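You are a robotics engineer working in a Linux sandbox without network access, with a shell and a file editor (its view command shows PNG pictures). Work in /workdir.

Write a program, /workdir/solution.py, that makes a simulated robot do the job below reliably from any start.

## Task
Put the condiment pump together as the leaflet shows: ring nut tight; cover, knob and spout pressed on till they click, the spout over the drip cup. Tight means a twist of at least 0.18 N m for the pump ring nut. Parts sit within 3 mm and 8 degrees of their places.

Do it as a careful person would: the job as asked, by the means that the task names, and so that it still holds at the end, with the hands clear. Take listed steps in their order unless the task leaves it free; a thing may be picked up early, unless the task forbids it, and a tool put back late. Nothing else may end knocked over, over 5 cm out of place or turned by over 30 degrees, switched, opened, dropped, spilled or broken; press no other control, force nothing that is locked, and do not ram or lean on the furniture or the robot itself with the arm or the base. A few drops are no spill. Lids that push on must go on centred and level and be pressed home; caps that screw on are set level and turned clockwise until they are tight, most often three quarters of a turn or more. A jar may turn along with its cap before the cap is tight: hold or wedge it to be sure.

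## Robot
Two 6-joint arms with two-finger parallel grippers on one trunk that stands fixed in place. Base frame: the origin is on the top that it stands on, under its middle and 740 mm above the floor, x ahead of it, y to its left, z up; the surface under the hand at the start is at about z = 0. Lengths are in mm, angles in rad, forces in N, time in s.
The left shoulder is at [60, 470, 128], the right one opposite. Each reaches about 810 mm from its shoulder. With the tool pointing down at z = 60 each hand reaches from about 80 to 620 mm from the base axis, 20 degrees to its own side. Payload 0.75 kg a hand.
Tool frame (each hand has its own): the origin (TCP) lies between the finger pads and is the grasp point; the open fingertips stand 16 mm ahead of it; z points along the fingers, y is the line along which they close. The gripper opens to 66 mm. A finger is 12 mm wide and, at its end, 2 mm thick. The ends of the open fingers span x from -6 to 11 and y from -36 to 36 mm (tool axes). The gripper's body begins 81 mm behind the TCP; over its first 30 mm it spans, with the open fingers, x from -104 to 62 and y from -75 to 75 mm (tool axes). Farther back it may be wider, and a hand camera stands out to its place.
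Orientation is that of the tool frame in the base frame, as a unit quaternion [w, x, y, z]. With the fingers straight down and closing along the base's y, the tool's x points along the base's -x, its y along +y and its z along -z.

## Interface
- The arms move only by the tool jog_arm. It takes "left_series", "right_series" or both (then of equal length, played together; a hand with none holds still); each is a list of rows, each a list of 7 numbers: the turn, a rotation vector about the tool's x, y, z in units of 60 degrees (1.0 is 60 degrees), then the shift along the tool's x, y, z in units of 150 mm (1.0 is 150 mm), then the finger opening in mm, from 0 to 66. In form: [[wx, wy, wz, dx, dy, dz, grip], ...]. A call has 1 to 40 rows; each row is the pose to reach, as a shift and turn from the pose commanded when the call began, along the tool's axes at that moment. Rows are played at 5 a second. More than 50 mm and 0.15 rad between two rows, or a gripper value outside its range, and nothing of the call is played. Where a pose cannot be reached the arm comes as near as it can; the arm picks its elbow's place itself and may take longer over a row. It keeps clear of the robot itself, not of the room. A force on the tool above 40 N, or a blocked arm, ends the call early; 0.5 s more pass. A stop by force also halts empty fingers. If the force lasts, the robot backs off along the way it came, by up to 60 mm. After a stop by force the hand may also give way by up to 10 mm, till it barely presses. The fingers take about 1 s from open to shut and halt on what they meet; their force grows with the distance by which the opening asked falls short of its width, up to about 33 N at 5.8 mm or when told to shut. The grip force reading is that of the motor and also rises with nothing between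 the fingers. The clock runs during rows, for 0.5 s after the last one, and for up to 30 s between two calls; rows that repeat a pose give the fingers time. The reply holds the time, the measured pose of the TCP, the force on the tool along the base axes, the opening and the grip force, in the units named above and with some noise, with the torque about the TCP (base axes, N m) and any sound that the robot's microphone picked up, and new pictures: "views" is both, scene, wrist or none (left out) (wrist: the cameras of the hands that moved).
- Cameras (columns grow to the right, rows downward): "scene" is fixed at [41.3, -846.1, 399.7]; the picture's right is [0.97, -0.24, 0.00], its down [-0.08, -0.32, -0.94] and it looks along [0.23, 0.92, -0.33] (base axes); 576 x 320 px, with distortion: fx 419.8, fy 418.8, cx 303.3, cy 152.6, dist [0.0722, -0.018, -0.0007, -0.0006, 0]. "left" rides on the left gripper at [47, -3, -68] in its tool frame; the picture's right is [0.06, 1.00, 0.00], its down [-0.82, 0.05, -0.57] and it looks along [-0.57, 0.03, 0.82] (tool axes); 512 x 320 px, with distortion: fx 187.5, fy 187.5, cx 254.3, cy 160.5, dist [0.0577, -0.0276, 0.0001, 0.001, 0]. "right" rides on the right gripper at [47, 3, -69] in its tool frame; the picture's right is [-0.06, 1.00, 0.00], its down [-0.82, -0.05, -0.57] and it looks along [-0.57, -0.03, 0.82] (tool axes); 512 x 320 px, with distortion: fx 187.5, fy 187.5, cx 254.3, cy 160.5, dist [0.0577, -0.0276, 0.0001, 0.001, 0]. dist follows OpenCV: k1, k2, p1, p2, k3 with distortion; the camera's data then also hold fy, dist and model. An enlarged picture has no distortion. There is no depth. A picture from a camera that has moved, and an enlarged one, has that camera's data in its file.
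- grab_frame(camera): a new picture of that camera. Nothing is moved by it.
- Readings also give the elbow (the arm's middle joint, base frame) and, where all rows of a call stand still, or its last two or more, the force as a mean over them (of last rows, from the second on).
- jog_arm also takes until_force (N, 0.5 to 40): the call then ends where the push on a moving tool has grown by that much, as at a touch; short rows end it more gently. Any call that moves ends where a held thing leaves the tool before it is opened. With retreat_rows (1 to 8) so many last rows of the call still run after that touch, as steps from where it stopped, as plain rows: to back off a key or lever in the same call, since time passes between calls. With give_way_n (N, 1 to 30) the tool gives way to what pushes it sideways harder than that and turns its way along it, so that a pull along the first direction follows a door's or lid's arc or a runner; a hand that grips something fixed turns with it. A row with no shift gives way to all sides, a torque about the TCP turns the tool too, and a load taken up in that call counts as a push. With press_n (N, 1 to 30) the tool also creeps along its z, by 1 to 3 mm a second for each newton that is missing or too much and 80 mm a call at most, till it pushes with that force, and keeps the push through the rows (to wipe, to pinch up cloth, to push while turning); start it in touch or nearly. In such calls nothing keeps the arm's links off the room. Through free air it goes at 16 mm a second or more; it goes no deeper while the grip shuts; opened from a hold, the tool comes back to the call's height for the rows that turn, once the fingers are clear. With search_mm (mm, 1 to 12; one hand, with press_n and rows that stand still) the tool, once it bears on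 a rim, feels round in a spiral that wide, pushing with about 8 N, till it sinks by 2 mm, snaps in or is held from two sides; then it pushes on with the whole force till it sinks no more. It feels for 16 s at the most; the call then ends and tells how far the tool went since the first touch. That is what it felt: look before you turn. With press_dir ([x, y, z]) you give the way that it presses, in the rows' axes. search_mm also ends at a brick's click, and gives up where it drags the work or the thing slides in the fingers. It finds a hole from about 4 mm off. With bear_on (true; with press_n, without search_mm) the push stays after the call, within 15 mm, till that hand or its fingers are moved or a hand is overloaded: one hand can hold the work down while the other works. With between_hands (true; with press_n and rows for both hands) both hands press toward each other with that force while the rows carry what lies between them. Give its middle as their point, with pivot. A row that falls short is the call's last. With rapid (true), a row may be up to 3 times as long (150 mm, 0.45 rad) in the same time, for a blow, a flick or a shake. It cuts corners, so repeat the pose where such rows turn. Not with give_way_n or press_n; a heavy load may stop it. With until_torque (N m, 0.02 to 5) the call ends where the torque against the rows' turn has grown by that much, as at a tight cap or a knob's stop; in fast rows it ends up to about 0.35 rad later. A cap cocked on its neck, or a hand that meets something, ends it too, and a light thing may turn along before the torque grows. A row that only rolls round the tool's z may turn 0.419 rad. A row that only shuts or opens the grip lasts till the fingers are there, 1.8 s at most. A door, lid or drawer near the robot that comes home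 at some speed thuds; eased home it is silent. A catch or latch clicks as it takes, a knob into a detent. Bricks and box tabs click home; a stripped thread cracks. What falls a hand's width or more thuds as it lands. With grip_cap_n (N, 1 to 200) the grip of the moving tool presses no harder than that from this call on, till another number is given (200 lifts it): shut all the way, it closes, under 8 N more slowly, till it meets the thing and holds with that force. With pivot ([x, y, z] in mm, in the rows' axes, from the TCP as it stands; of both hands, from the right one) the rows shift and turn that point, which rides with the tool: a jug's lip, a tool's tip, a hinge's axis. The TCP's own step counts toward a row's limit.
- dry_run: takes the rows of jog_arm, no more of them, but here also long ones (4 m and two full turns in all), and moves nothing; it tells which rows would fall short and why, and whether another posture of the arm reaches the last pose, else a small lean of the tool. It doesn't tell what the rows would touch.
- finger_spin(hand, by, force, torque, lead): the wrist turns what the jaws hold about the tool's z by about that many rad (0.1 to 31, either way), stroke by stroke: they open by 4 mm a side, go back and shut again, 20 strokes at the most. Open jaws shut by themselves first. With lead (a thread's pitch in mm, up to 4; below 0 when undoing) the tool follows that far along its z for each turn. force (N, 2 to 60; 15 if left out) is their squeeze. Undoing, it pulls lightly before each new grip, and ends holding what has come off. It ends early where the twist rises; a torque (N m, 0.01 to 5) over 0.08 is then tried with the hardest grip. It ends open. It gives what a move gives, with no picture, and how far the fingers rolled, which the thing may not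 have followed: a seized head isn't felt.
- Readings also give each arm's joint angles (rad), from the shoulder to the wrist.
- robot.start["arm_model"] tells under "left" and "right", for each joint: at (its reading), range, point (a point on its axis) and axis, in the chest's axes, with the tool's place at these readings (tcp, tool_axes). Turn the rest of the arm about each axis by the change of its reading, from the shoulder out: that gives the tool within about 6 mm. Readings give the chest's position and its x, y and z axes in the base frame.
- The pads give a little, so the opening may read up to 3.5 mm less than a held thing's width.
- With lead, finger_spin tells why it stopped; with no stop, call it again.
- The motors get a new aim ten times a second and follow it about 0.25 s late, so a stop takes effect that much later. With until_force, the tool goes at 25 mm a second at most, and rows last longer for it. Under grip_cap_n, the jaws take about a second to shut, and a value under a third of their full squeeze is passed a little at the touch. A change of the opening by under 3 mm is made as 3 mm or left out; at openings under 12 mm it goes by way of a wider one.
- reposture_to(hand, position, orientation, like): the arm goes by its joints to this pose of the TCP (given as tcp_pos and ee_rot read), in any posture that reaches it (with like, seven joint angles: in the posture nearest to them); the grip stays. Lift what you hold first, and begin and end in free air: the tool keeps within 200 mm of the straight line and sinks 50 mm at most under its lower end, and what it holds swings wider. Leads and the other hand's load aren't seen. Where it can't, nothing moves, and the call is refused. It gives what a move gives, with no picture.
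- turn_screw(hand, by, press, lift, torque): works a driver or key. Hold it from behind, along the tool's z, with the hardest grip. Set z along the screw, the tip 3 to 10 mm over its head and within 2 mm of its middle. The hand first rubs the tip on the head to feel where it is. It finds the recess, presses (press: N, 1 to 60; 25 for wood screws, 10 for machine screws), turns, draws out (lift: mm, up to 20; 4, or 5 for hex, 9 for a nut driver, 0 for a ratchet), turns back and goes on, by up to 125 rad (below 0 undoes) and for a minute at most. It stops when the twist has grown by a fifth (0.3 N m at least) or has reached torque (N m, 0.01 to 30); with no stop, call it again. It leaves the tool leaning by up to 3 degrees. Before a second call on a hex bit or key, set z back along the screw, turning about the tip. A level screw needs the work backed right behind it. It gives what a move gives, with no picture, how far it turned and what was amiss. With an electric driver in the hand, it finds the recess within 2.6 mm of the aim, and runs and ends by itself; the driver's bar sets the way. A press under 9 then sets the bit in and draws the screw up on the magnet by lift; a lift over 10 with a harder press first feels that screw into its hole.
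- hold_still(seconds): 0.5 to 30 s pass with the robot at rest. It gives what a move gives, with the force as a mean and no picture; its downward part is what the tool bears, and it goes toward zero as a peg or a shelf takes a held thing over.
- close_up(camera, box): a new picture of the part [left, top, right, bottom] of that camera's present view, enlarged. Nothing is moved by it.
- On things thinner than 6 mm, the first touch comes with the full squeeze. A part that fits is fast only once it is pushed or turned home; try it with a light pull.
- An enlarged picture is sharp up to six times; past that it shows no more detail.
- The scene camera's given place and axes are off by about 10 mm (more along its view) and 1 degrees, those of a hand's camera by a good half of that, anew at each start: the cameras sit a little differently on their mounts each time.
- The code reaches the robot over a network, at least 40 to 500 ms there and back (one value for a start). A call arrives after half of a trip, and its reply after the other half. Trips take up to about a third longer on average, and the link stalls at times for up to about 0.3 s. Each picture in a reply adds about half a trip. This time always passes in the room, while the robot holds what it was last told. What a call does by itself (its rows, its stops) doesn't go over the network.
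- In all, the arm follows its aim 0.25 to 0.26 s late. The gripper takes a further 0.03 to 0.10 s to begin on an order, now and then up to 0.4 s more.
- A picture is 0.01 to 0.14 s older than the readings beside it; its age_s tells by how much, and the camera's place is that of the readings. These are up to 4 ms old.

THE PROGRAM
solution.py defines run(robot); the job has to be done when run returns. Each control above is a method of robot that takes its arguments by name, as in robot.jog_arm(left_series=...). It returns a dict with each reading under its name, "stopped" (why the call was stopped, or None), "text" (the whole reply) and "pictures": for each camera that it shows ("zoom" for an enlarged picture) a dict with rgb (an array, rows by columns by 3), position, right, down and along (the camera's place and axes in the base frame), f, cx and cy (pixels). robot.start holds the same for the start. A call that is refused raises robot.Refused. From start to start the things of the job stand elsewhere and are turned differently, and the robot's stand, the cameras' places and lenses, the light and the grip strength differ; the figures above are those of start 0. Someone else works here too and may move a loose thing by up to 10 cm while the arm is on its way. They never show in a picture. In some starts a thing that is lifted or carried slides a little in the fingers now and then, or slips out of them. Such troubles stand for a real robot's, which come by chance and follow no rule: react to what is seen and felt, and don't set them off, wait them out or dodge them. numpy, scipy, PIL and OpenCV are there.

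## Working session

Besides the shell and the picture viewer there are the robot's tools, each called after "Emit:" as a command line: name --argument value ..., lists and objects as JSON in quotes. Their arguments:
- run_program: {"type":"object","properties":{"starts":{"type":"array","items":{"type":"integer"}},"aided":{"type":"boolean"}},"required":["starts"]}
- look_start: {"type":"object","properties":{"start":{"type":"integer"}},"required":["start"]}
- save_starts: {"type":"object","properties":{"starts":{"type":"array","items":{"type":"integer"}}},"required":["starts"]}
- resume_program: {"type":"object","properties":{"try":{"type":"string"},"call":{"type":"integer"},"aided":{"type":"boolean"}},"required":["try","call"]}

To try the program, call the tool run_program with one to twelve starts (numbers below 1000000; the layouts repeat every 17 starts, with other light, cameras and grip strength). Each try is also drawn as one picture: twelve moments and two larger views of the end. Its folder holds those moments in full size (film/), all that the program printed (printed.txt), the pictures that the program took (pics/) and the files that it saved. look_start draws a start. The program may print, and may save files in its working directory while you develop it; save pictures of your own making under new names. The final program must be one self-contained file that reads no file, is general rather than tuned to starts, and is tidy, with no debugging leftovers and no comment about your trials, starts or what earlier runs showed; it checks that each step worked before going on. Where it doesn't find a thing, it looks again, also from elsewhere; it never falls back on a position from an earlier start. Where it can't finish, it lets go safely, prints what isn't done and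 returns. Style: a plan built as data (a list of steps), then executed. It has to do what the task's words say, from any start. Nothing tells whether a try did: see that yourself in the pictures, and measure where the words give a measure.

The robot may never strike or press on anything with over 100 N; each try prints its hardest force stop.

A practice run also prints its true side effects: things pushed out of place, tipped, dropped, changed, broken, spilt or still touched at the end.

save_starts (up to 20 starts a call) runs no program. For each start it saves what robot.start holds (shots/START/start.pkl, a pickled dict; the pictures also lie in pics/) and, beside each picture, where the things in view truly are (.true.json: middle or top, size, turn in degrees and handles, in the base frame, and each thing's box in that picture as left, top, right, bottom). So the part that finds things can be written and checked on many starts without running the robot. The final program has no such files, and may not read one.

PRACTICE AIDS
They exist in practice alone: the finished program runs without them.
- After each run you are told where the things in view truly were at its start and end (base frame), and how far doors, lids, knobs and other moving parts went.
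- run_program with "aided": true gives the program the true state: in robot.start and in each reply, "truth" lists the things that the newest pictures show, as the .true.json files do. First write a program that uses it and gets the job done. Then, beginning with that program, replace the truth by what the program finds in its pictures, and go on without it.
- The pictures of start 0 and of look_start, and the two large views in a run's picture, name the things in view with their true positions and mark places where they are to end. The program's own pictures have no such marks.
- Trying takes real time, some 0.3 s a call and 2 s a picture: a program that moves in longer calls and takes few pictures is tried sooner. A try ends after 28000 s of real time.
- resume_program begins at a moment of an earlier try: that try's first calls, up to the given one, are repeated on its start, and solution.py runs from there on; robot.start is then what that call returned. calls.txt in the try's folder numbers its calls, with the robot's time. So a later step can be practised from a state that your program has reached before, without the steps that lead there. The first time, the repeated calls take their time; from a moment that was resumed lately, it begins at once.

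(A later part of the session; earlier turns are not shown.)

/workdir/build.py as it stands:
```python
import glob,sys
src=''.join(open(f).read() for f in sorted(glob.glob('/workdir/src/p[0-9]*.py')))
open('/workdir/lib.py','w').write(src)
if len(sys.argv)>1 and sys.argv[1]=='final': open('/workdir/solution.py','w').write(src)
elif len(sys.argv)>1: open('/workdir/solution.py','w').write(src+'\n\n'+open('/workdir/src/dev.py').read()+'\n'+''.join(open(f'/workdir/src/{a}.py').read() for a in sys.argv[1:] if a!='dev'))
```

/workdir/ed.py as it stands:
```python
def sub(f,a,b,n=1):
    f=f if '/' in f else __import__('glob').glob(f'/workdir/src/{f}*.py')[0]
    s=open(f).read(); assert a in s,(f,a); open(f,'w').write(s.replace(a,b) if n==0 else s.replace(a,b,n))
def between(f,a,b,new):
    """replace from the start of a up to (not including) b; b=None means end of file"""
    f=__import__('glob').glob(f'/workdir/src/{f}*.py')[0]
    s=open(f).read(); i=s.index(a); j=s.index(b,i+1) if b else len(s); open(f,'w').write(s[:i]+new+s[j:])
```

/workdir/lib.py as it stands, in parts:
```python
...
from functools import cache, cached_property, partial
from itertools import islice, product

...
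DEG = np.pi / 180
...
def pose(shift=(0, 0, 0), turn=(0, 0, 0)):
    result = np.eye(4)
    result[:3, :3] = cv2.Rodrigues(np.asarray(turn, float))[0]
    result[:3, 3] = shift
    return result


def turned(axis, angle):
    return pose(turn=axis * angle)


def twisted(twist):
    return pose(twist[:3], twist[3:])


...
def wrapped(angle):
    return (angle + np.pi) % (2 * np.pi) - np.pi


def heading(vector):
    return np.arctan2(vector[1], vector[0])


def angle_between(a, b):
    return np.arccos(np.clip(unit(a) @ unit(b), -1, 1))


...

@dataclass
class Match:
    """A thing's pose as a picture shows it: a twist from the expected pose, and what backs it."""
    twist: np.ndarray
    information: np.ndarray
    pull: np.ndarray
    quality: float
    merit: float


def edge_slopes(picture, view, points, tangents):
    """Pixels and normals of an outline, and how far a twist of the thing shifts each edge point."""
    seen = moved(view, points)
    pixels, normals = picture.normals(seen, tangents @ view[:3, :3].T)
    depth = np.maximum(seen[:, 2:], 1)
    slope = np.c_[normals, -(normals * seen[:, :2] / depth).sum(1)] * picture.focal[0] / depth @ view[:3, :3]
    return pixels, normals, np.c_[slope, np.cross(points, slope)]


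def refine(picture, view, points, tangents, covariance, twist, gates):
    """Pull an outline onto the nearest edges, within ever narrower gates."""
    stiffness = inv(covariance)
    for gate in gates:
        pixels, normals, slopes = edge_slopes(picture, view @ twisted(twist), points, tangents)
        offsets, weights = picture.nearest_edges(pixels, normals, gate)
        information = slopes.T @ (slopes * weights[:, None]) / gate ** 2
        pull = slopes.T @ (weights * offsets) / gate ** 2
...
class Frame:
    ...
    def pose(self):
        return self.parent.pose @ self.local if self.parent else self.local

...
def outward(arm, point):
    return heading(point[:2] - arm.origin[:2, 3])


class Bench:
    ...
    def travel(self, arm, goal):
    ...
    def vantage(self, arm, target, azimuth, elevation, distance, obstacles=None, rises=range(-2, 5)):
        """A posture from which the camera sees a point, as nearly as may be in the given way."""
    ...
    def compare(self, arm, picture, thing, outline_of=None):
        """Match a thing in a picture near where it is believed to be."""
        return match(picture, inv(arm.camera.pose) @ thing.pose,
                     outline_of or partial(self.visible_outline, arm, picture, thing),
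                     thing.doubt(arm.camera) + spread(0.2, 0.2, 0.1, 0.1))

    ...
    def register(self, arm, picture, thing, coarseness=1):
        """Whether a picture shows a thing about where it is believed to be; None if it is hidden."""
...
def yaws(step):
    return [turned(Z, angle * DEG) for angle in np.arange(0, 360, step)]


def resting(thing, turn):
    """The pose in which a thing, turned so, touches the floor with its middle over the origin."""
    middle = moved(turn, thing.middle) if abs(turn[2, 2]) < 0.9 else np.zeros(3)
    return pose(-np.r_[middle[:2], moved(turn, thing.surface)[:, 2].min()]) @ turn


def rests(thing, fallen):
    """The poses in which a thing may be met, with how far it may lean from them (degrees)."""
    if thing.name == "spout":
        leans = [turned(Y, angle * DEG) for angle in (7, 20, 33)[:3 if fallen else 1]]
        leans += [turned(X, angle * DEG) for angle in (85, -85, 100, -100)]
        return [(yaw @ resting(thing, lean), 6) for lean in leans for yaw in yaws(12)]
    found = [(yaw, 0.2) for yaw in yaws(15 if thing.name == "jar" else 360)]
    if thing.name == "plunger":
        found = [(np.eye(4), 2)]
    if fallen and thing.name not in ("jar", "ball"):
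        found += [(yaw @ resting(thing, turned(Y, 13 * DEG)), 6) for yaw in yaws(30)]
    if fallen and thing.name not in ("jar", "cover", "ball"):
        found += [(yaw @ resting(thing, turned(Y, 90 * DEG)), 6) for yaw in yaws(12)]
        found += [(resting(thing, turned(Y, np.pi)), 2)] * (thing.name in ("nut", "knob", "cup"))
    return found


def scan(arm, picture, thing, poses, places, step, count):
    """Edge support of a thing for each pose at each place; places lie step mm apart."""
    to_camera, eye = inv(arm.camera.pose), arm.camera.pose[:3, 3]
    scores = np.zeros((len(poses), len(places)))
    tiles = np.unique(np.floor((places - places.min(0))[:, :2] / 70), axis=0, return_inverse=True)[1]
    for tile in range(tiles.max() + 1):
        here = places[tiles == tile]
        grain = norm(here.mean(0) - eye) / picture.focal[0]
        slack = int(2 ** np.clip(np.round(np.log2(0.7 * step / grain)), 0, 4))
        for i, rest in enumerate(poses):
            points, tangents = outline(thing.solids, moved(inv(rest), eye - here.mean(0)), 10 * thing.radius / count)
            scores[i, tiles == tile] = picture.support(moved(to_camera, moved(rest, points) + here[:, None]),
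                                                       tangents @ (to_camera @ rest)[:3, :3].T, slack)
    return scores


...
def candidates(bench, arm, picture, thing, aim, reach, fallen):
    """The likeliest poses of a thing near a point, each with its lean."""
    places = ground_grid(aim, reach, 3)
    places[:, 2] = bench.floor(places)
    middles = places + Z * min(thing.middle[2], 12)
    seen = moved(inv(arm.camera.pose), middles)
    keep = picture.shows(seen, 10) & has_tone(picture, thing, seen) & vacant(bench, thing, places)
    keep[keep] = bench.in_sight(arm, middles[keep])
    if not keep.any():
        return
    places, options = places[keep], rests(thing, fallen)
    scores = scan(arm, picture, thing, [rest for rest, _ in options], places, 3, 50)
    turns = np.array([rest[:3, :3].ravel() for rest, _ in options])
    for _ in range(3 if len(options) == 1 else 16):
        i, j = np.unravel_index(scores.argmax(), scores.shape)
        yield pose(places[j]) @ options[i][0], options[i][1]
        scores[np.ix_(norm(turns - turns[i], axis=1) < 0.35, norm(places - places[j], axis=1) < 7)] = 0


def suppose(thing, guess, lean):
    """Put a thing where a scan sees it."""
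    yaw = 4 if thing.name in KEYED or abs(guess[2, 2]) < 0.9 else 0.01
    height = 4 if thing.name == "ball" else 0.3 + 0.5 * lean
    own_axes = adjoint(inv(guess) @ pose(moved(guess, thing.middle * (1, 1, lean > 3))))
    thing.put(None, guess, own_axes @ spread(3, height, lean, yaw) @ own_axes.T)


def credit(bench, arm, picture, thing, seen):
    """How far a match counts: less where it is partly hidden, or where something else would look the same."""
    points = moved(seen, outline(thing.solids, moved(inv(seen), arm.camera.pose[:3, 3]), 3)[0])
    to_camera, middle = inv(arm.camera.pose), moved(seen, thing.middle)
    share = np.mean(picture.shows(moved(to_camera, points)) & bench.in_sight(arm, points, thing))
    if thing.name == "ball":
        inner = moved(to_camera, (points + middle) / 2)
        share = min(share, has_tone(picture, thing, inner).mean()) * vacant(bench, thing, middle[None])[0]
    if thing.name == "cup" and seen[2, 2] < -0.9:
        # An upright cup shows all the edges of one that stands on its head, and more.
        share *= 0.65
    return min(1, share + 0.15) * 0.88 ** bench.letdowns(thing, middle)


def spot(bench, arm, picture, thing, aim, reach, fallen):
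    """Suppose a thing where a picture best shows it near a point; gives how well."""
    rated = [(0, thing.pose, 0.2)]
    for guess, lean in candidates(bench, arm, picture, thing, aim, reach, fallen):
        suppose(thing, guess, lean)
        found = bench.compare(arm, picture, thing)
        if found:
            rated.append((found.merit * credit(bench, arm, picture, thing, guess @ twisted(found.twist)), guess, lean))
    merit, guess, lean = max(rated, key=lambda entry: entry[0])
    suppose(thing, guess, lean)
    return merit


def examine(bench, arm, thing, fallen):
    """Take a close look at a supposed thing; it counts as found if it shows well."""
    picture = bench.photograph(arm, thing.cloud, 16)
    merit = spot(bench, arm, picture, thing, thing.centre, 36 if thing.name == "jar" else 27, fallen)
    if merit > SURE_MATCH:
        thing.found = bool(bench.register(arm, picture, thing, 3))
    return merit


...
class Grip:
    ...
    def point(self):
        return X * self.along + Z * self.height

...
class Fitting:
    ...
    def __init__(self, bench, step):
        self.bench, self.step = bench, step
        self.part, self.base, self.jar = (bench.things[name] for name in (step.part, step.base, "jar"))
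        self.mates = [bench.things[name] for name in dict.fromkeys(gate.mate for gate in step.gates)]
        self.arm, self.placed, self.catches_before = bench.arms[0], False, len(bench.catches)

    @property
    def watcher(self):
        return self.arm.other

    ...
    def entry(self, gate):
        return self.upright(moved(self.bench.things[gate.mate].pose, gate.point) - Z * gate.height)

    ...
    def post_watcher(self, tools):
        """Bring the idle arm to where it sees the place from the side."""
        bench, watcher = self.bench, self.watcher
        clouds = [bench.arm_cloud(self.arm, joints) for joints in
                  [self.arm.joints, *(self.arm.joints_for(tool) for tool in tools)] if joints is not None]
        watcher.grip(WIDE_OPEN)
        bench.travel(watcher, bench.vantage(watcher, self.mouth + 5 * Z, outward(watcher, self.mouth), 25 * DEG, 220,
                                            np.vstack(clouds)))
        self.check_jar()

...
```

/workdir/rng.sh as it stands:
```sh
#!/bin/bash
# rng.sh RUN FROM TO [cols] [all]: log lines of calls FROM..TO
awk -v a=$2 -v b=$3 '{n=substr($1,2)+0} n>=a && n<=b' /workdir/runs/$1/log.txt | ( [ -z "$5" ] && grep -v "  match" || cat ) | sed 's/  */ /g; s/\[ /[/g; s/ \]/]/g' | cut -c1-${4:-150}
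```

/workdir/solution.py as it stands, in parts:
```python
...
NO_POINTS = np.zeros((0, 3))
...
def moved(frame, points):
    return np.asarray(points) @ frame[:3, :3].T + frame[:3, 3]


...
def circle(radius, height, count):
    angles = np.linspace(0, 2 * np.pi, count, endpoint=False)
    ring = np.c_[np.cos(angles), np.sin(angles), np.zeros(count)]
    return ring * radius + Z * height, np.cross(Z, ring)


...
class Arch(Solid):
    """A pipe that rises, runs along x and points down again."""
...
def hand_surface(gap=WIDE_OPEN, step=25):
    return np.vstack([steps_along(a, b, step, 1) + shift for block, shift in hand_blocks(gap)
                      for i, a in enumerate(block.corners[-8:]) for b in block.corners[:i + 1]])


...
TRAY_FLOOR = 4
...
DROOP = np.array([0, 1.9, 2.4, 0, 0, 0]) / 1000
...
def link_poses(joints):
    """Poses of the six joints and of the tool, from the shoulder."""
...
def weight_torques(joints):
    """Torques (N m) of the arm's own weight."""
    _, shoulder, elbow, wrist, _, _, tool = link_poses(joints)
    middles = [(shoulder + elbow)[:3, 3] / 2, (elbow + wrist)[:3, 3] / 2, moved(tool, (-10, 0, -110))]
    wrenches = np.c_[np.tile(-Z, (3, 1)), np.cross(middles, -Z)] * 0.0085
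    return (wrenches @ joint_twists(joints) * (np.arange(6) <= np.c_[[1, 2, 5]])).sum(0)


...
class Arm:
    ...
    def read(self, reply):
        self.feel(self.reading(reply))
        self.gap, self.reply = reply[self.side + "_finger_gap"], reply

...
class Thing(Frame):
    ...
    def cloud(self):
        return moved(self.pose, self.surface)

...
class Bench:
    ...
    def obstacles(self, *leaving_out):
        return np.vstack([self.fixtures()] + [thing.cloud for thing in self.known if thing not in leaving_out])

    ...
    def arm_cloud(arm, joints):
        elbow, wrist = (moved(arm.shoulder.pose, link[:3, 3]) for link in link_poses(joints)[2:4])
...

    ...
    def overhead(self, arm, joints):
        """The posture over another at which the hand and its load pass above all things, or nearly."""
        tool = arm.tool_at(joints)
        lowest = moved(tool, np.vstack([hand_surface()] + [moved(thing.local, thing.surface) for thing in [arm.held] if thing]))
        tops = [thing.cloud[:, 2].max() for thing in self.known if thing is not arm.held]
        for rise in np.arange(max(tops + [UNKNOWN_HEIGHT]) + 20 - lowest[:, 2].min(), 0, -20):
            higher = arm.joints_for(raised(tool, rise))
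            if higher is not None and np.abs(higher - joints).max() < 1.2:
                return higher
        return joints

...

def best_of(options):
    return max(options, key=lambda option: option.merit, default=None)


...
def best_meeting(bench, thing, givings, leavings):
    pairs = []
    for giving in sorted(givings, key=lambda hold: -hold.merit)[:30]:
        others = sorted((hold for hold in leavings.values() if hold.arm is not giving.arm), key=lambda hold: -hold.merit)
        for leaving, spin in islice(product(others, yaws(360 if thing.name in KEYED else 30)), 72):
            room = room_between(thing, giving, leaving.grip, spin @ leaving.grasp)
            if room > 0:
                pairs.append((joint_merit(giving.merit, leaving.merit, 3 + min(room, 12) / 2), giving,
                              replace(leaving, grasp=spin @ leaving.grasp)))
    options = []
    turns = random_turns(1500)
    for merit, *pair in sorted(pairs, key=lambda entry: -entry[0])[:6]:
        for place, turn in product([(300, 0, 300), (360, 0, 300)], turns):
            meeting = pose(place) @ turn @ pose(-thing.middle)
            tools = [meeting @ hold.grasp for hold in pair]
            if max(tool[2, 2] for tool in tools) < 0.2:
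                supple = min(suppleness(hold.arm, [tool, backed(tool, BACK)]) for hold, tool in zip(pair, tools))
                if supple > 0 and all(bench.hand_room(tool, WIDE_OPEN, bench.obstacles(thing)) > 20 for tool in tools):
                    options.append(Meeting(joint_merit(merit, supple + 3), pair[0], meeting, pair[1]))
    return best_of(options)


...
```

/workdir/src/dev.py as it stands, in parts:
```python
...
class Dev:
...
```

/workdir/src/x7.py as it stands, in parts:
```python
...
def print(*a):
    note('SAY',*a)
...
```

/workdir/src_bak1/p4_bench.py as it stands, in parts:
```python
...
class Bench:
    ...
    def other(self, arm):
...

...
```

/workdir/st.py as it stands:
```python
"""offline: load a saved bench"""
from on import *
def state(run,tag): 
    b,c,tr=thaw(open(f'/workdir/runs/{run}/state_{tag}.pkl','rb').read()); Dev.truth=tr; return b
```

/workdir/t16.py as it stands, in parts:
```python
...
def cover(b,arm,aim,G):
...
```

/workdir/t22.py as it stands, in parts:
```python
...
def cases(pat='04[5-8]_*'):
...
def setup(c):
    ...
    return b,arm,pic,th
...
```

```bash
cd /workdir; cat > e.py <<'E'
from ed import *
between('p5','def rests(','def scan(','''@dataclass
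class Rest:
    """A pose in which a thing may be met, how far it may lean from it (degrees), and how far a match counts."""
    pose: np.ndarray
    lean: float
    odds: float = 1


def rests(thing, fallen):
    """How a thing may rest; an upright one fits some of the other rests too, which count the less for it."""
    name = thing.name
    if name == "spout":
        leans = [turned(Y, angle * DEG) for angle in (7, 20, 33)[:3 if fallen else 1]]
        leans += [turned(X, angle * DEG) for angle in (85, -85, 100, -100)]
        return [Rest(yaw @ resting(thing, lean), 6) for lean in leans for yaw in yaws(12)]
    found = [Rest(yaw, 2 if name == "plunger" else 0.2) for yaw in yaws(15 if name == "jar" else 360)]
    if fallen and name not in ("jar", "ball", "spring", "knob"):
        found += [Rest(yaw @ resting(thing, turned(Y, 13 * DEG)), 6, 0.9) for yaw in yaws(30)]
    if fallen and name not in ("jar", "ball", "cover"):
        found += [Rest(yaw @ resting(thing, turned(Y, 90 * DEG)), 6) for yaw in yaws(12)]
    if fallen and name in ("nut", "knob", "cup"):
        found.append(Rest(resting(thing, turned(Y, np.pi)), 2, 0.8 if name == "cup" else 1))
    return found


''')
sub('p5','"""The likeliest poses of a thing near a point, each with its lean."""','"""The likeliest rests of a thing near a point."""')
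sub('p5','''    scores = scan(arm, picture, thing, [rest for rest, _ in options], places, 3, 50)
    turns = np.array([rest[:3, :3].ravel() for rest, _ in options])
''','''    scores = scan(arm, picture, thing, [rest.pose for rest in options], places, 3, 50) * [[rest.odds] for rest in options]
    turns = np.array([rest.pose[:3, :3].ravel() for rest in options])
''')
sub('p5','        yield pose(places[j]) @ options[i][0], options[i][1]\n','        yield replace(options[i], pose=pose(places[j]) @ options[i].pose)\n')
sub('p5','axis=1) < 0.35, norm(places','axis=1) < 0.31, norm(places')
sub('p5','''    if thing.name == "cup" and seen[2, 2] < -0.9:
        # An upright cup shows all the edges of one that stands on its head, and more.
        share *= 0.65
''','')
sub('p5','"""How far a match counts: less where it is partly hidden, or where something else would look the same."""','"""How far a match counts: less where it is partly hidden, or where the thing was sought in vain before."""')
between('p5','    rated = [(0, thing.pose, 0.2)]','def examine(','''    rated = [(0, Rest(thing.pose, 0.2))]
    for rest in candidates(bench, arm, picture, thing, aim, reach, fallen):
        suppose(thing, rest.pose, rest.lean)
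        found = bench.compare(arm, picture, thing)
        if found:
            rated.append((found.merit * rest.odds * credit(bench, arm, picture, thing, rest.pose @ twisted(found.twist)), rest))
    merit, rest = max(rated, key=lambda entry: entry[0])
    suppose(thing, rest.pose, rest.lean)
    return merit


''')
sub('p7','''        bench.travel(watcher, bench.vantage(watcher, self.mouth + 5 * Z, outward(watcher, self.mouth), 25 * DEG, 220,
                                            np.vstack(clouds)))
''','''        azimuth = outward(watcher, self.mouth) + next(self.watching_turns) * DEG
        bench.travel(watcher, bench.vantage(watcher, self.mouth + 5 * Z, azimuth, 25 * DEG, 220, np.vstack(clouds)))
''')
sub('p7','"""Bring the idle arm to where it sees the place from the side."""','"""Bring the idle arm to where it sees the place from the side; each new try gets another view."""')
sub('p7','''len(bench.catches)

    @property
    def watcher''','''len(bench.catches)
        self.watching_turns = cycle((0, 45, 0, -45))

    @property
    def watcher''')
sub('p1','from itertools import islice, product','from itertools import cycle, islice, product')
E
python e.py; python build.py x7 x13; cat > t23.py <<'E'
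from t22 import *
def work(c):
    b,arm,pic,th=setup(c); m=spot(b,arm,pic,th,c[5],27,True); b.register(arm,pic,th,3)
    return c[4],c[6],round(angle_between(th.pose[:3,2],Z)/DEG),round(float(m),2)
def allcases():
    for c in cases():
        if c[4] not in('barrel',) or c[6]>5: yield c
if __name__=='__main__':
    C=list(allcases()); os.chdir('/tmp/w')
    with Pool(2) as p: R=p.map(work,C)
    import collections; S=collections.defaultdict(list)
    for n,t,e,m in R: S[n,t].append((e,m))
    for k in sorted(S): print(k,S[k])
E
time python t23.py
```

```text
('barrel', 82) [(83, 0.72)]
('barrel', 88) [(87, 0.42), (87, 0.73)]
('barrel', 93) [(93, 0.8)]
('collar', 0) [(0, 0.87), (0, 0.87), (0, 0.91), (0, 0.86), (0, 0.89), (0, 0.92), (0, 0.8), (0, 0.83)]
('collar', 90) [(90, 0.91)]
('collar', 180) [(0, 0.97)]
('cover', 0) [(0, 0.71), (0, 0.74), (0, 0.69), (0, 0.76), (0, 0.77), (0, 0.73), (0, 0.71), (0, 0.74), (0, 0.68), (0, 0.68), (0, 0.69), (0, 0.71), (0, 0.72), (0, 0.73), (0, 0.72), (0, 0.74)]
('cover', 6) [(6, 0.64)]
('cover', 8) [(8, 0.55)]
('cover', 9) [(9, 0.64)]
('cup', 0) [(0, 0.87), (0, 0.87), (0, 0.85), (0, 0.88), (0, 0.88), (0, 0.87), (0, 0.85), (0, 0.88), (0, 0.92), (0, 0.9), (0, 0.83), (0, 0.87), (0, 0.86), (0, 0.92), (0, 0.86), (0, 0.88), (0, 0.88), (0, 0.88), (0, 0.91), (0, 0.88)]
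('knob', 0) [(0, 0.72), (0, 0.78), (0, 0.72), (0, 0.58), (0, 0.85), (0, 0.77), (0, 0.7), (0, 0.78)]
('knob', 97) [(97, 0.51), (99, 0.69)]
('knob', 180) [(180, 0.69)]
('nut', 0) [(0, 0.69), (0, 0.79), (0, 0.87), (0, 0.84), (0, 0.85), (0, 0.87), (0, 0.79), (0, 0.84)]
('nut', 23) [(23, 0.52)]
('plunger', 0) [(0, 0.8), (0, 0.78), (0, 0.82), (0, 0.8), (0, 0.79), (1, 0.8), (1, 0.78), (0, 0.76)]
('plunger', 14) [(13, 0.7), (13, 0.7), (13, 0.71), (13, 0.7), (13, 0.71), (13, 0.72), (13, 0.71), (13, 0.71), (13, 0.7), (14, 0.7), (13, 0.7), (13, 0.7), (14, 0.71), (13, 0.71), (14, 0.71)]
('plunger', 82) [(88, 0.65)]
('spring', 0) [(0, 0.58), (0, 0.7), (0, 0.74), (0, 0.73), (0, 0.71), (0, 0.72), (0, 0.74), (0, 0.74), (0, 0.76), (0, 0.72)]
('spring', 90) [(89, 0.66)]
real	2m9.886s
user	3m48.029s
sys	0m4.234s
```

```bash
cd /workdir; cat > e.py <<'E'
from ed import *
between('p5','    rated = [(0, Rest(thing.pose, 0.2))]','def examine(','''    rated = [(0, Rest(thing.pose, 0.2))]
    for rest in candidates(bench, arm, picture, thing, aim, reach, fallen):
        suppose(thing, rest.pose, rest.lean)
        found = bench.compare(arm, picture, thing)
        if found:
            rated.append((found.merit * credit(bench, arm, picture, thing, rest.pose @ twisted(found.twist)), rest))
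    merit, rest = max(rated, key=lambda entry: entry[0] * entry[1].odds)
    suppose(thing, rest.pose, rest.lean)
    return merit


''')
sub('p5','and how far a match counts."""\n    pose','and its odds against others."""\n    pose')
sub('p5','which count the less for it','whose odds are the lower for it')
E
python e.py; ./rng.sh 048_start110 160 240 160 all | grep -v "push\|match.*jar" | cut -c1-160 | head -60
```

```text
[160] line l to [235.5 275.4 87.8] err [-2.25 -0.15 -3.11] rot [-0.52 -0.48 0.15] F [-0.8 2. -4.7] gap 37.50 Tz 0.05
[161] match 279 l cover q 0.43 n 242 tw [-2.43 -1.7 -1.18 -2.04 3.5 -0.01] chi 2.86 t 0.54
[161] INHAND cover left tilt 19.36 merit 8.87 spot [-0.3 -0.03 10.49] turn [-0.09 -4.12 0.15] gap 37.50
[162] grip r 66.00 -> 65.70 0.00
[164] travel r [284. -78. 186.] q [1.05 -1.47 1.82 -0.02 0.47 -0.01] err [2. 1. -2. -24. 12. 26.]
[168] STOPPED jog_arm stopped in row 1 (left hand): the held thing left the tool; the commanded pose is now the measured one
[168] STOPTEXT ["left joints allow a turn about the tool's z of: [4.538, -1.396]", 'stopped in row 1 (left hand): the held thing left the tool; the commanded po
[168] SAY cover: the left arm was stopped: stopped in row 1 (left hand): the held thing left the tool; the commanded pose is now the measured one
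[168] WHERE command < command < follow < follow < travel < bring < press_on < carry_out
[169] grip l 0.00 -> 0.00 25.40
[172] grip l 47.80 -> 47.40 0.00
[173] line l to [337.1 22. 177.2] err [1.28 -0.12 6.97] rot [0.8 0.02 0.43] F [7.5 -9.2 2.3] gap 47.40 Tz -0.12
[174] line l to [346.5 31.1 211.6] err [0.11 0.11 3.85] rot [0.57 0.17 0.08] F [-3.1 2.9 -4.8] gap 47.40 Tz 0.09
[174] RECOVERED [None, None] est-truth [7.29 3.02 -4.99] truth [325.0, 14.0, 125.0] tilt 7 yaw -74.0 est tilt 0.1 yaw -74.2 age 0
[175] grip l 60.00 -> 60.50 0.00
[176] travel l [349. 34. 186.] q [-0.85 -0.81 0.73 -0.36 1.61 -1.61] err [2. -15. -3. -7. -2. 4.]
[177] match 281 l cover q 0.37 n 266 tw [2.52 -0.12 -4.37 -0.99 -0.31 1.54] chi 2.50 t 0.63
[177] SAY cover: the cover has moved
[177] WHERE expect < approach < press_cover < press_on < carry_out
[177] RECOVERED [None, None] est-truth [7.29 3.02 -4.99] truth [325.0, 14.0, 125.0] tilt 7 yaw -74.0 est tilt 0.1 yaw -74.2 age 0
[178] grip l 60.00 -> 60.50 0.20
[179] travel l [340. 40. 178.] q [-0.89 -0.98 1.03 -0.29 1.32 -2.11] err [-0. 5. -8. 5. 1. -4.]
[180] match 282 l cover q 0.79 n 262 tw [7.05 -0.18 5.1 0.83 -6.91 -0.23] chi 6.72 t 0.71
[181] line l to [337. 34.2 159.] err [-0.43 0.77 2.22] rot [0.22 0.14 0.24] F [2.1 -2.7 0.] gap 60.50 Tz -0.03
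[182] match 283 l cover q 0.80 n 266 tw [0.15 0.02 0.18 -0. -0.01 -0.03] chi 0.52 t 0.19
[183] line l to [336.9 34.1 159.1] err [0.23 1.12 1.35] rot [0.15 0.01 -0.22] F [-1.4 2.3 -0.9] gap 60.50 Tz 0.07
[184] match 284 l cover q 0.78 n 263 tw [-0.11 0.07 0.13 -0.01 -0.02 -0.02] chi 0.65 t 0.19
[185] line l to [332.8 25.9 139.1] err [-1.53 -0.94 -0.18] rot [-0.27 -0.16 0.16] F [-0.3 1.3 -2.7] gap 60.50 Tz 0.08
[186] match 285 l cover q 0.73 n 266 tw [0.12 0.28 -0.14 -0.03 -0.03 -0.] chi 0.96 t 0.21
[187] line l to [332.8 25.8 139.1] err [0.06 0.47 -1.85] rot [0.06 -0.09 -0.09] F [-1.7 1.7 -3.3] gap 60.50 Tz 0.12
[188] match 286 l cover q 0.73 n 262 tw [0.13 -0.2 0.15 0. -0.06 -0.02] chi 1.05 t 0.23
[189] line l to [332.8 25.8 139.2] err [-0.03 -0.4 0.54] rot [-0. 0.13 0.06] F [3.8 -4.3 0.5] gap 60.50 Tz -0.04
[190] match 287 l cover q 0.72 n 263 tw [-0.1 -0.07 0.01 -0.01 -0.03 0.01] chi 0.49 t 0.15
[191] line l to [332.8 25.8 139.2] err [-0.52 -0.27 -0.14] rot [0.09 -0.1 -0.08] F [1.4 -0.9 -1.2] gap 60.50 Tz 0.05
[192] match 288 l cover q 0.75 n 264 tw [0.11 0.06 0.08 0. -0.02 -0.03] chi 0.60 t 0.18
[193] line l to [332.8 25.8 139.2] err [-0.49 0.68 -0.3] rot [-0.25 -0.09 -0.] F [-5. 6. -3.9] gap 60.50 Tz 0.13
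[194] match 289 l cover q 0.75 n 261 tw [-0.01 0.11 -0.09 0. -0.01 0.] chi 0.53 t 0.16
[195] line l to [331.6 25.8 134.2] err [-0.35 -0.58 1.47] rot [0.07 0.12 -0.09] F [4.8 -5.3 1.2] gap 60.10 Tz -0.02
[204] grip l 60.00 -> 60.50 0.00
[205] line l to [334. 30.7 149.6] err [0.37 -0.11 -1.38] rot [-0.3 -0.22 0.09] F [3. -2.5 -0.1] gap 60.50 Tz -0.09
[206] line l to [340.3 41.7 175.5] err [0.24 -0.17 -0.57] rot [-0.26 -0.03 -0.06] F [-3.1 2.9 -3.9] gap 60.50 Tz 0.10
[206] SAY cover: the cover did not click
[206] WHERE require < press_on < carry_out
[206] RECOVERED [None, None] est-truth [3.94 2.6 -0.32] truth [325.0, 14.0, 125.0] tilt 7 yaw -74.0 est tilt 7.0 yaw -74.5 age 0
[208] travel l [340. 75. 269.] q [-0.91 -0.99 0.7 -0.12 1.73 0.77] err [-1. -1. -3. 0. 4. 1.]
[209] grip l 66.00 -> 66.00 0.00
[210] match 290 l cover q 0.74 n 350 tw [0.15 0.73 0.15 0.12 -0.12 -0.16] chi 1.31 t 0.41
[210] NIPPLE 0 0.68 second 0.13
[211] travel l [263. 52. 297.] q [-1.18 -1.04 0.68 0.12 1.8 -0.66] err [-2. 5. -7. 3. 0. -6.]
[212] match 291 l cover q 0.77 n 370 tw [0.27 -0.07 0.24 -0.18 0.16 -0.05] chi 1.38 t 0.31
[212] NIPPLE 0 0.78 second 0.20
[212] match 292 l cover q 0.77 n 370 tw [0.04 -0.02 0.07 -0.15 0.17 -0.07] chi 0.88 t 0.27
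[212] PLAN direct_hold 9.24
[213] grip l 47.80 -> 48.00 0.10
[216] travel l [345. 34. 184.] q [-0.83 -0.86 0.84 -0.45 1.53 1.31] err [4. 2. -1. -7. 2. 1.]
[217] match 293 l cover q 0.75 n 288 tw [-0.82 0.52 -0.1 0.14 -0.19 -0.42] chi 2.05 t 0.41
[218] line l to [337.5 25.5 162.6] err [-1.54 0.38 -0.04] rot [0.06 -0.09 0.15] F [-0.6 0.4 -1.] gap 48.00 Tz 0.07
[219] match 294 l cover q 0.71 n 281 tw [-0.02 0.22 0.21 0.1 -0.08 -0.16] chi 1.19 t 0.16
[220] line l to [331.5 18. 142.8] err [-0.36 1.48 1.34] rot [-0.22 0.13 -0.02] F [-5.5 5.8 -1.8] gap 48.00 Tz 0.04
[221] match 295 l cover q 0.68 n 273 tw [-0.22 -0.04 -0.21 0.09 -0.01 -0.1] chi 1.11 t 0.17
```

```bash
cd /workdir; python build.py final; wc solution.py; awk 'length>120 {print FILENAME":"NR": "length}' solution.py | tr '\n' ' '; python -m pyflakes solution.py 2>&1 | head; python - <<'E'
import ast,re,collections
s=open('/workdir/solution.py').read(); t=ast.parse(s)
names=set()
for n in ast.walk(t):
    if isinstance(n,(ast.FunctionDef,ast.ClassDef)): names.add(n.name)
    elif isinstance(n,ast.Name) and isinstance(n.ctx,ast.Store): names.add(n.id)
    elif isinstance(n,ast.Attribute) and isinstance(n.ctx,ast.Store): names.add(n.attr)
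    elif isinstance(n,ast.alias): names.add(n.asname or n.name)
    elif isinstance(n,ast.arg): names.add(n.arg)
print([n for n in names if len(re.findall(r'\b'+re.escape(n)+r'\b',s))<2])
for f in ast.walk(t):
    if isinstance(f,ast.FunctionDef):
        used={n.id for n in ast.walk(f) if isinstance(n,ast.Name) and isinstance(n.ctx,ast.Load)}
        st={n.id for n in ast.walk(f) if isinstance(n,ast.Name) and isinstance(n.ctx,ast.Store)}|{a.arg for a in f.args.args}
        u=st-used-{'_','self'}
        if u: print(f.name,u)
E
```

```text
  2299  12251 103281 solution.py
solution.py:325: 125 solution.py:793: 123 solution.py:993: 128 solution.py:1012: 121 solution.py:1037: 122 solution.py:1160: 124 solution.py:1260: 128 solution.py:1280: 122 solution.py:1775: 121 solution.py:2092: 124 solution.py:2134: 125 
python3.13: No module named pyflakes
[]
edges {'step', 'eye'}
edges {'eye'}
edges {'step'}
```

```bash
cd /workdir; awk 'length>120 {print NR": "$0}' solution.py
```

```text
325:     "spout": [Lathe([(6.3, 0), (9.35, 0), (9.35, 27.5), (7.5, 29.3), (4.6, 29.3)]), Arch(4.6, 29.3, 52.7, 55.7, 30.5, 11.7)],
793:         start, *poses = [link_poses(joints - DROOP * weight_torques(joints))[-1] for joints in [self.commanded, *commands]]
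993:         lowest = moved(tool, np.vstack([hand_surface()] + [moved(thing.local, thing.surface) for thing in [arm.held] if thing]))
1012:                 result = min(result, cloud[:, 2].min() - TRAY_FLOOR, tree.query(cloud, distance_upper_bound=40)[0].min())
1037:         if not other.held and cKDTree(self.arm_cloud(arm, goal)).query(self.arm_cloud(other, other.joints))[0].min() < 20:
1160:         count, labels, stats, _ = cv2.connectedComponentsWithStats(cv2.morphologyEx(cells, cv2.MORPH_OPEN, np.ones((3, 3))))
1260:     points, floor, room = np.vstack([bench.obstacles(thing, *bench.trays), *others]), bench.floor(places), np.zeros(len(places))
1280:     scores = scan(arm, picture, thing, [rest.pose for rest in options], places, 3, 50) * [[rest.odds] for rest in options]
1775:         others = sorted((hold for hold in leavings.values() if hold.arm is not giving.arm), key=lambda hold: -hold.merit)
2092:     rings = np.array([[circle(radius + offset, height, 48)[0] for offset in np.linspace(-0.8, 0.8, 5)] for radius in radii])
2134:     hold = max(options, key=lambda hold: hold.merit - norm((cover.pose @ hold.grasp - hold.arm.tool.pose) * (1, 1, 1, 0.01)))
```

```bash
cd /workdir; cat > e.py <<'E'
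from ed import *
sub('p1','(4.6, 29.3)]), Arch(4.6,','(4.6, 29.3)]),\n              Arch(4.6,')
sub('p3','''        start, *poses = [link_poses(joints - DROOP * weight_torques(joints))[-1] for joints in [self.commanded, *commands]]
''','''        start, *poses = [link_poses(joints - DROOP * weight_torques(joints))[-1]
                         for joints in [self.commanded, *commands]]
''')
sub('p4','''        lowest = moved(tool, np.vstack([hand_surface()] + [moved(thing.local, thing.surface) for thing in [arm.held] if thing]))
''','''        load = moved(arm.held.local, arm.held.surface) if arm.held else NO_POINTS
        lowest = moved(tool, np.vstack([hand_surface(), load]))[:, 2].min()
''')
sub('p4','+ 20 - lowest[:, 2].min(), 0, -20)','+ 20 - lowest, 0, -20)')
sub('p4','''                result = min(result, cloud[:, 2].min() - TRAY_FLOOR, tree.query(cloud, distance_upper_bound=40)[0].min())
''','''                nearest = tree.query(cloud, distance_upper_bound=40)[0].min()
                result = min(result, cloud[:, 2].min() - TRAY_FLOOR, nearest)
''')
sub('p4','''        if not other.held and cKDTree(self.arm_cloud(arm, goal)).query(self.arm_cloud(other, other.joints))[0].min() < 20:
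''','''        apart = cKDTree(self.arm_cloud(arm, goal)).query(self.arm_cloud(other, other.joints))[0].min()
        if apart < 20 and not other.held:
''')
sub('p5','''        count, labels, stats, _ = cv2.connectedComponentsWithStats(cv2.morphologyEx(cells, cv2.MORPH_OPEN, np.ones((3, 3))))
''','''        cells = cv2.morphologyEx(cells, cv2.MORPH_OPEN, np.ones((3, 3)))
        count, labels, stats, _ = cv2.connectedComponentsWithStats(cells)
''')
sub('p5','''    points, floor, room = np.vstack([bench.obstacles(thing, *bench.trays), *others]), bench.floor(places), np.zeros(len(places))
''','''    points = np.vstack([bench.obstacles(thing, *bench.trays), *others])
    floor, room = bench.floor(places), np.zeros(len(places))
''')
sub('p5','''    scores = scan(arm, picture, thing, [rest.pose for rest in options], places, 3, 50) * [[rest.odds] for rest in options]
''','''    scores = scan(arm, picture, thing, [rest.pose for rest in options], places, 3, 50)
    scores *= [[rest.odds] for rest in options]
''')
sub('p6','''        others = sorted((hold for hold in leavings.values() if hold.arm is not giving.arm), key=lambda hold: -hold.merit)
''','''        others = ranked(hold for hold in leavings.values() if hold.arm is not giving.arm)
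''')
sub('p6','''    for giving in sorted(givings, key=lambda hold: -hold.merit)[:30]:''','''    for giving in ranked(givings)[:30]:''')
sub('p6','''def best_of(options):''','''def ranked(options):
    return sorted(options, key=lambda option: -option.merit)


def best_of(options):''')
sub('p8','''    rings = np.array([[circle(radius + offset, height, 48)[0] for offset in np.linspace(-0.8, 0.8, 5)] for radius in radii])
''','''    offsets = np.linspace(-0.8, 0.8, 5)
    rings = np.array([[circle(radius + offset, height, 48)[0] for offset in offsets] for radius in radii])
''')
sub('p8','''    hold = max(options, key=lambda hold: hold.merit - norm((cover.pose @ hold.grasp - hold.arm.tool.pose) * (1, 1, 1, 0.01)))
''','''    weights = (1, 1, 1, 0.01)
    hold = max(options, key=lambda each: each.merit - norm((cover.pose @ each.grasp - each.arm.tool.pose) * weights))
''')
sub('p8','''    weights = (1, 1, 1, 0.01)
    hold = max(options, key=lambda each: each.merit - norm((cover.pose @ each.grasp - each.arm.tool.pose) * weights))
''','''    ways = [norm((cover.pose @ hold.grasp - hold.arm.tool.pose) * (1, 1, 1, 0.01)) for hold in options]
    hold = best_of(replace(hold, merit=hold.merit - way) for hold, way in zip(options, ways))
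''')
E
python e.py; python build.py final; awk 'length>120 {print NR": "$0}' solution.py; python -c "import solution"; grep -n "#" solution.py | grep -v -- "-----"; grep -n "print(" solution.py; grep -n "open(\|import " solution.py
```

```text
2176:    print(f"{fit.part.name}: clicked home")
2215:            print(f"nut: tight at {twists[-1]:.2f} N m")
2286:            print(f"{step.part}: {trouble}")
2300:            print(f"The {arm.side} arm stays where it is: {trouble}")
2310:        print("The pump is together.")
2312:        print(f"Stopped, {trouble}. Not done:", ", ".join(f"{step.action.__name__} {step.part}" for step in to_do))
9:from contextlib import suppress
10:from dataclasses import dataclass, replace
11:from functools import cache, cached_property, partial
12:from itertools import cycle, islice, product
14:import cv2
15:import numpy as np
16:from numpy.linalg import inv, norm
17:from scipy.spatial import ConvexHull, cKDTree
18:from scipy.spatial.transform import Rotation
```

Emit:
run_program --starts '[1012,1013]'

```text
start 1012: the program ran to its end; ended at 1971 s after 935 calls; force stops 0; side effects: none; picture: runs/049_start1012/film.png
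truly, at the start (base frame, mm): pump jar middle [307.0, -53.0, 56.0], turned -112.0 degrees; pump barrel middle [321.0, 337.0, 62.0], turned -25.0 degrees; pump spring middle [371.0, 188.0, 32.0], turned 22.0 degrees; pump plunger middle [382.0, -270.0, 49.0], turned 90.0 degrees; portion collar middle [434.0, -398.0, 12.0], turned -107.0 degrees; drip cup middle [462.0, -348.0, 19.0], turned -4.0 degrees; pump cover middle [249.0, 229.0, 20.0], turned 2.0 degrees; pump ring nut middle [212.0, -248.0, 17.0], turned -139.0 degrees; pump knob middle [180.0, -335.0, 18.0], turned 86.0 degrees; pump spout middle [442.0, -473.0, 12.0], turned 156.0 degrees; condiment pump leaflet middle [597.0, -40.0, 133.0], turned -90.0 degrees; green drying tray middle [327.0, -345.0, 8.0], turned -90.0 degrees; blue drying tray middle [327.0, 265.0, 15.0], turned -90.0 degrees
truly, at the end (base frame, mm): pump jar middle [307.0, -53.0, 56.0], turned -112.0 degrees; pump barrel middle [340.0, -66.0, 89.0], turned -50.0 degrees; pump plunger middle [340.0, -67.0, 153.0], turned 159.0 degrees; portion collar middle [339.0, -67.0, 159.0], turned -128.0 degrees; drip cup middle [247.0, -28.0, 27.0], turned 95.0 degrees; pump cover middle [339.0, -66.0, 120.0], turned -112.0 degrees; pump ring nut middle [339.0, -66.0, 139.0], turned 174.0 degrees; pump knob middle [340.0, -67.0, 202.0], turned 4.0 degrees; pump spout middle [274.0, -39.0, 145.0], turned -116.0 degrees; green drying tray middle [327.0, -345.0, 8.0], turned -90.0 degrees; blue drying tray middle [327.0, 265.0, 15.0], turned -90.0 degrees
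cover: clicked home
nut: tight at 0.40 N m
knob: clicked home
spout: clicked home
The pump is together.

start 1013: the program ran to its end; ended at 2040 s after 919 calls; force stops 0; side effects: none; picture: runs/049_start1013/film.png
truly, at the start (base frame, mm): pump jar middle [367.0, 6.0, 56.0], turned -78.0 degrees; pump barrel middle [417.0, 416.0, 62.0], turned 34.0 degrees; valve ball middle [175.0, 177.0, 19.0], turned -142.0 degrees; pump spring middle [462.0, 363.0, 32.0], turned -99.0 degrees; pump plunger middle [382.0, -220.0, 49.0], turned 90.0 degrees; portion collar middle [290.0, -391.0, 12.0], turned -46.0 degrees; drip cup middle [322.0, -305.0, 19.0], turned 90.0 degrees; pump cover middle [272.0, 265.0, 20.0], turned -55.0 degrees; pump ring nut middle [74.0, -182.0, 13.0], turned 127.0 degrees; pump knob middle [180.0, -341.0, 18.0], turned -117.0 degrees; pump spout middle [384.0, -455.0, 9.0], turned 54.0 degrees; condiment pump leaflet middle [597.0, 10.0, 133.0], turned -90.0 degrees; green drying tray middle [327.0, -295.0, 8.0], turned -90.0 degrees; blue drying tray middle [327.0, 315.0, 15.0], turned -90.0 degrees
truly, at the end (base frame, mm): pump jar middle [367.0, 7.0, 56.0], turned -78.0 degrees; pump barrel middle [400.0, 14.0, 89.0], turned -46.0 degrees; pump spring middle [400.0, 14.0, 81.0], turned 178.0 degrees; pump plunger middle [401.0, 14.0, 153.0], turned 71.0 degrees; portion collar middle [400.0, 14.0, 159.0], turned -154.0 degrees; drip cup middle [303.0, -7.0, 27.0], turned -2.0 degrees; pump cover middle [401.0, 14.0, 120.0], turned -78.0 degrees; pump ring nut middle [401.0, 14.0, 139.0], turned 68.0 degrees; pump knob middle [401.0, 14.0, 202.0], turned 106.0 degrees; pump spout middle [332.0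, -1.0, 145.0], turned -77.0 degrees; green drying tray middle [327.0, -295.0, 8.0], turned -90.0 degrees; blue drying tray middle [327.0, 315.0, 15.0], turned -90.0 degrees
cover: clicked home
nut: tight at 0.48 N m
knob: clicked home
spout: clicked home
The pump is together.
```

```bash
cd /workdir; cp solution.py final_v1.py
```

```text
(no output)
```

View /workdir/runs/049_start1012/film.png

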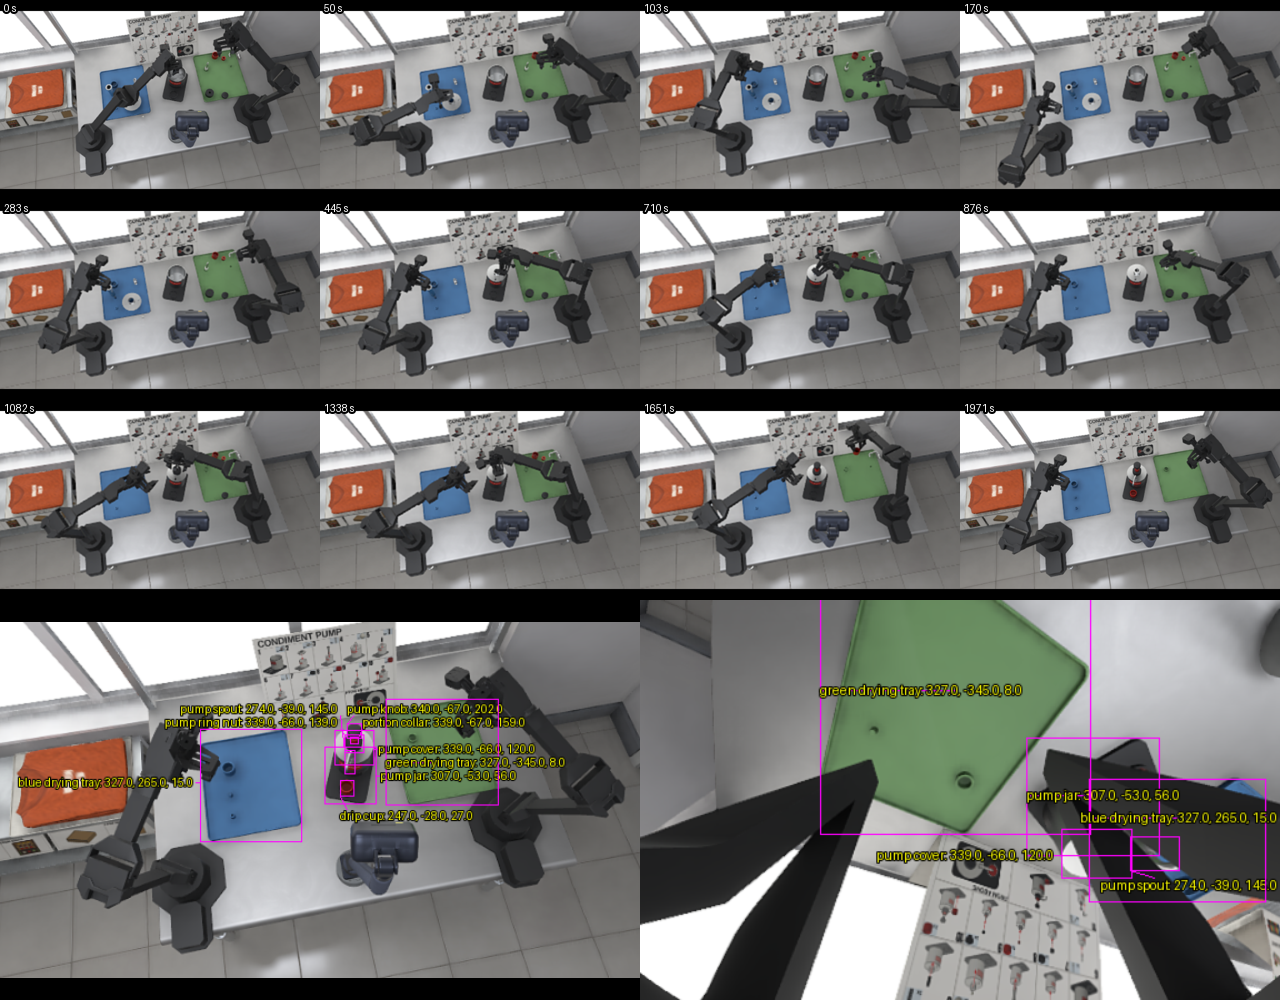

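```bash
cd /workdir; cat > t24.py <<'E'
from st import *
rows=[]
for d in sorted(glob.glob('runs/04[3-8]_*/state_spout.pkl')):
    run=d.split('/')[1]; b=state(run,'spout'); T=Dev.truth; s,j,c=(b.things[n] for n in('spout','jar','cover'))
    t=wrapped((T['spout']['yaw']-T['jar']['yaw'])*DEG)/DEG; tc=wrapped((T['cover']['yaw']-T['jar']['yaw'])*DEG)/DEG
    e=wrapped(heading(s.pose[:3,0])-heading(j.pose[:3,0]))/DEG
    rel=[l for l in open(f'runs/{run}/log.txt') if ' REL ' in l and 'spout [' in l]
    pre=rel[-2].split('[')[2].split(']')[0].split()[-1]
    rows.append((round(t),round(e,1),float(pre),round(tc),T['spout']['tilt'],run[4:]))
r=np.array([x[:5] for x in rows]); print(len(r),'true sd',r[:,0].std(),'est-true sd',(r[:,1]-r[:,0]).std(),'cover',np.abs(r[:,3]).max(),'tilt',r[:,4].max()); print(np.bincount(np.abs(r[:,0]).astype(int)))
print([x for x in rows if abs(x[0])>=3])
E
python t24.py
```

```text
43 true sd 1.4286718654332717 est-true sd 0.8421559291353508 cover 2.0 tilt 0.0
[17 13  8  4  0  1]
[(-3, np.float64(-2.3), -0.14, -1, 0, 'start24'), (-3, np.float64(-1.1), -0.09, -1, 0, 'start68'), (-3, np.float64(-3.6), -0.38, 0, 0, 'start70'), (5, np.float64(4.4), 0.21, 0, 0, 'start78'), (-3, np.float64(-2.5), -0.47, 0, 0, 'start85')]
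```

```bash
cd /workdir && cmp solution.py final_v1.py && wc -l solution.py && ls
```

```text
2313 solution.py
ba.py
ba2.py
base0.py
build.py
e.py
ed.py
fake.py
final_v1.py
fing.py
fit.py
fr.py
kin.py
lay.py
lg.sh
lib.py
log.txt
mont.py
off.py
on.py
ov
pics
probe3.pkl
rect.py
rect2.py
rng.sh
runs
shots
solution.py
src
src_bak1
src_bak2
src_bak3
src_bak4
src_bak5
src_bak6
st.py
start0
sum.sh
t1.py
t10.py
t11.py
t12.py
t13.py
t14.py
t15.py
t16.py
t17.py
t18.py
t19.py
t2.py
t20.py
t21.py
t22.pkl
t22.py
t23.py
t24.py
t3.py
t4.py
t5.py
t6.py
t7.py
t8.py
t9.py
tp.py
tp2.py
tq.py
tq2.py
v
vis0.py
```

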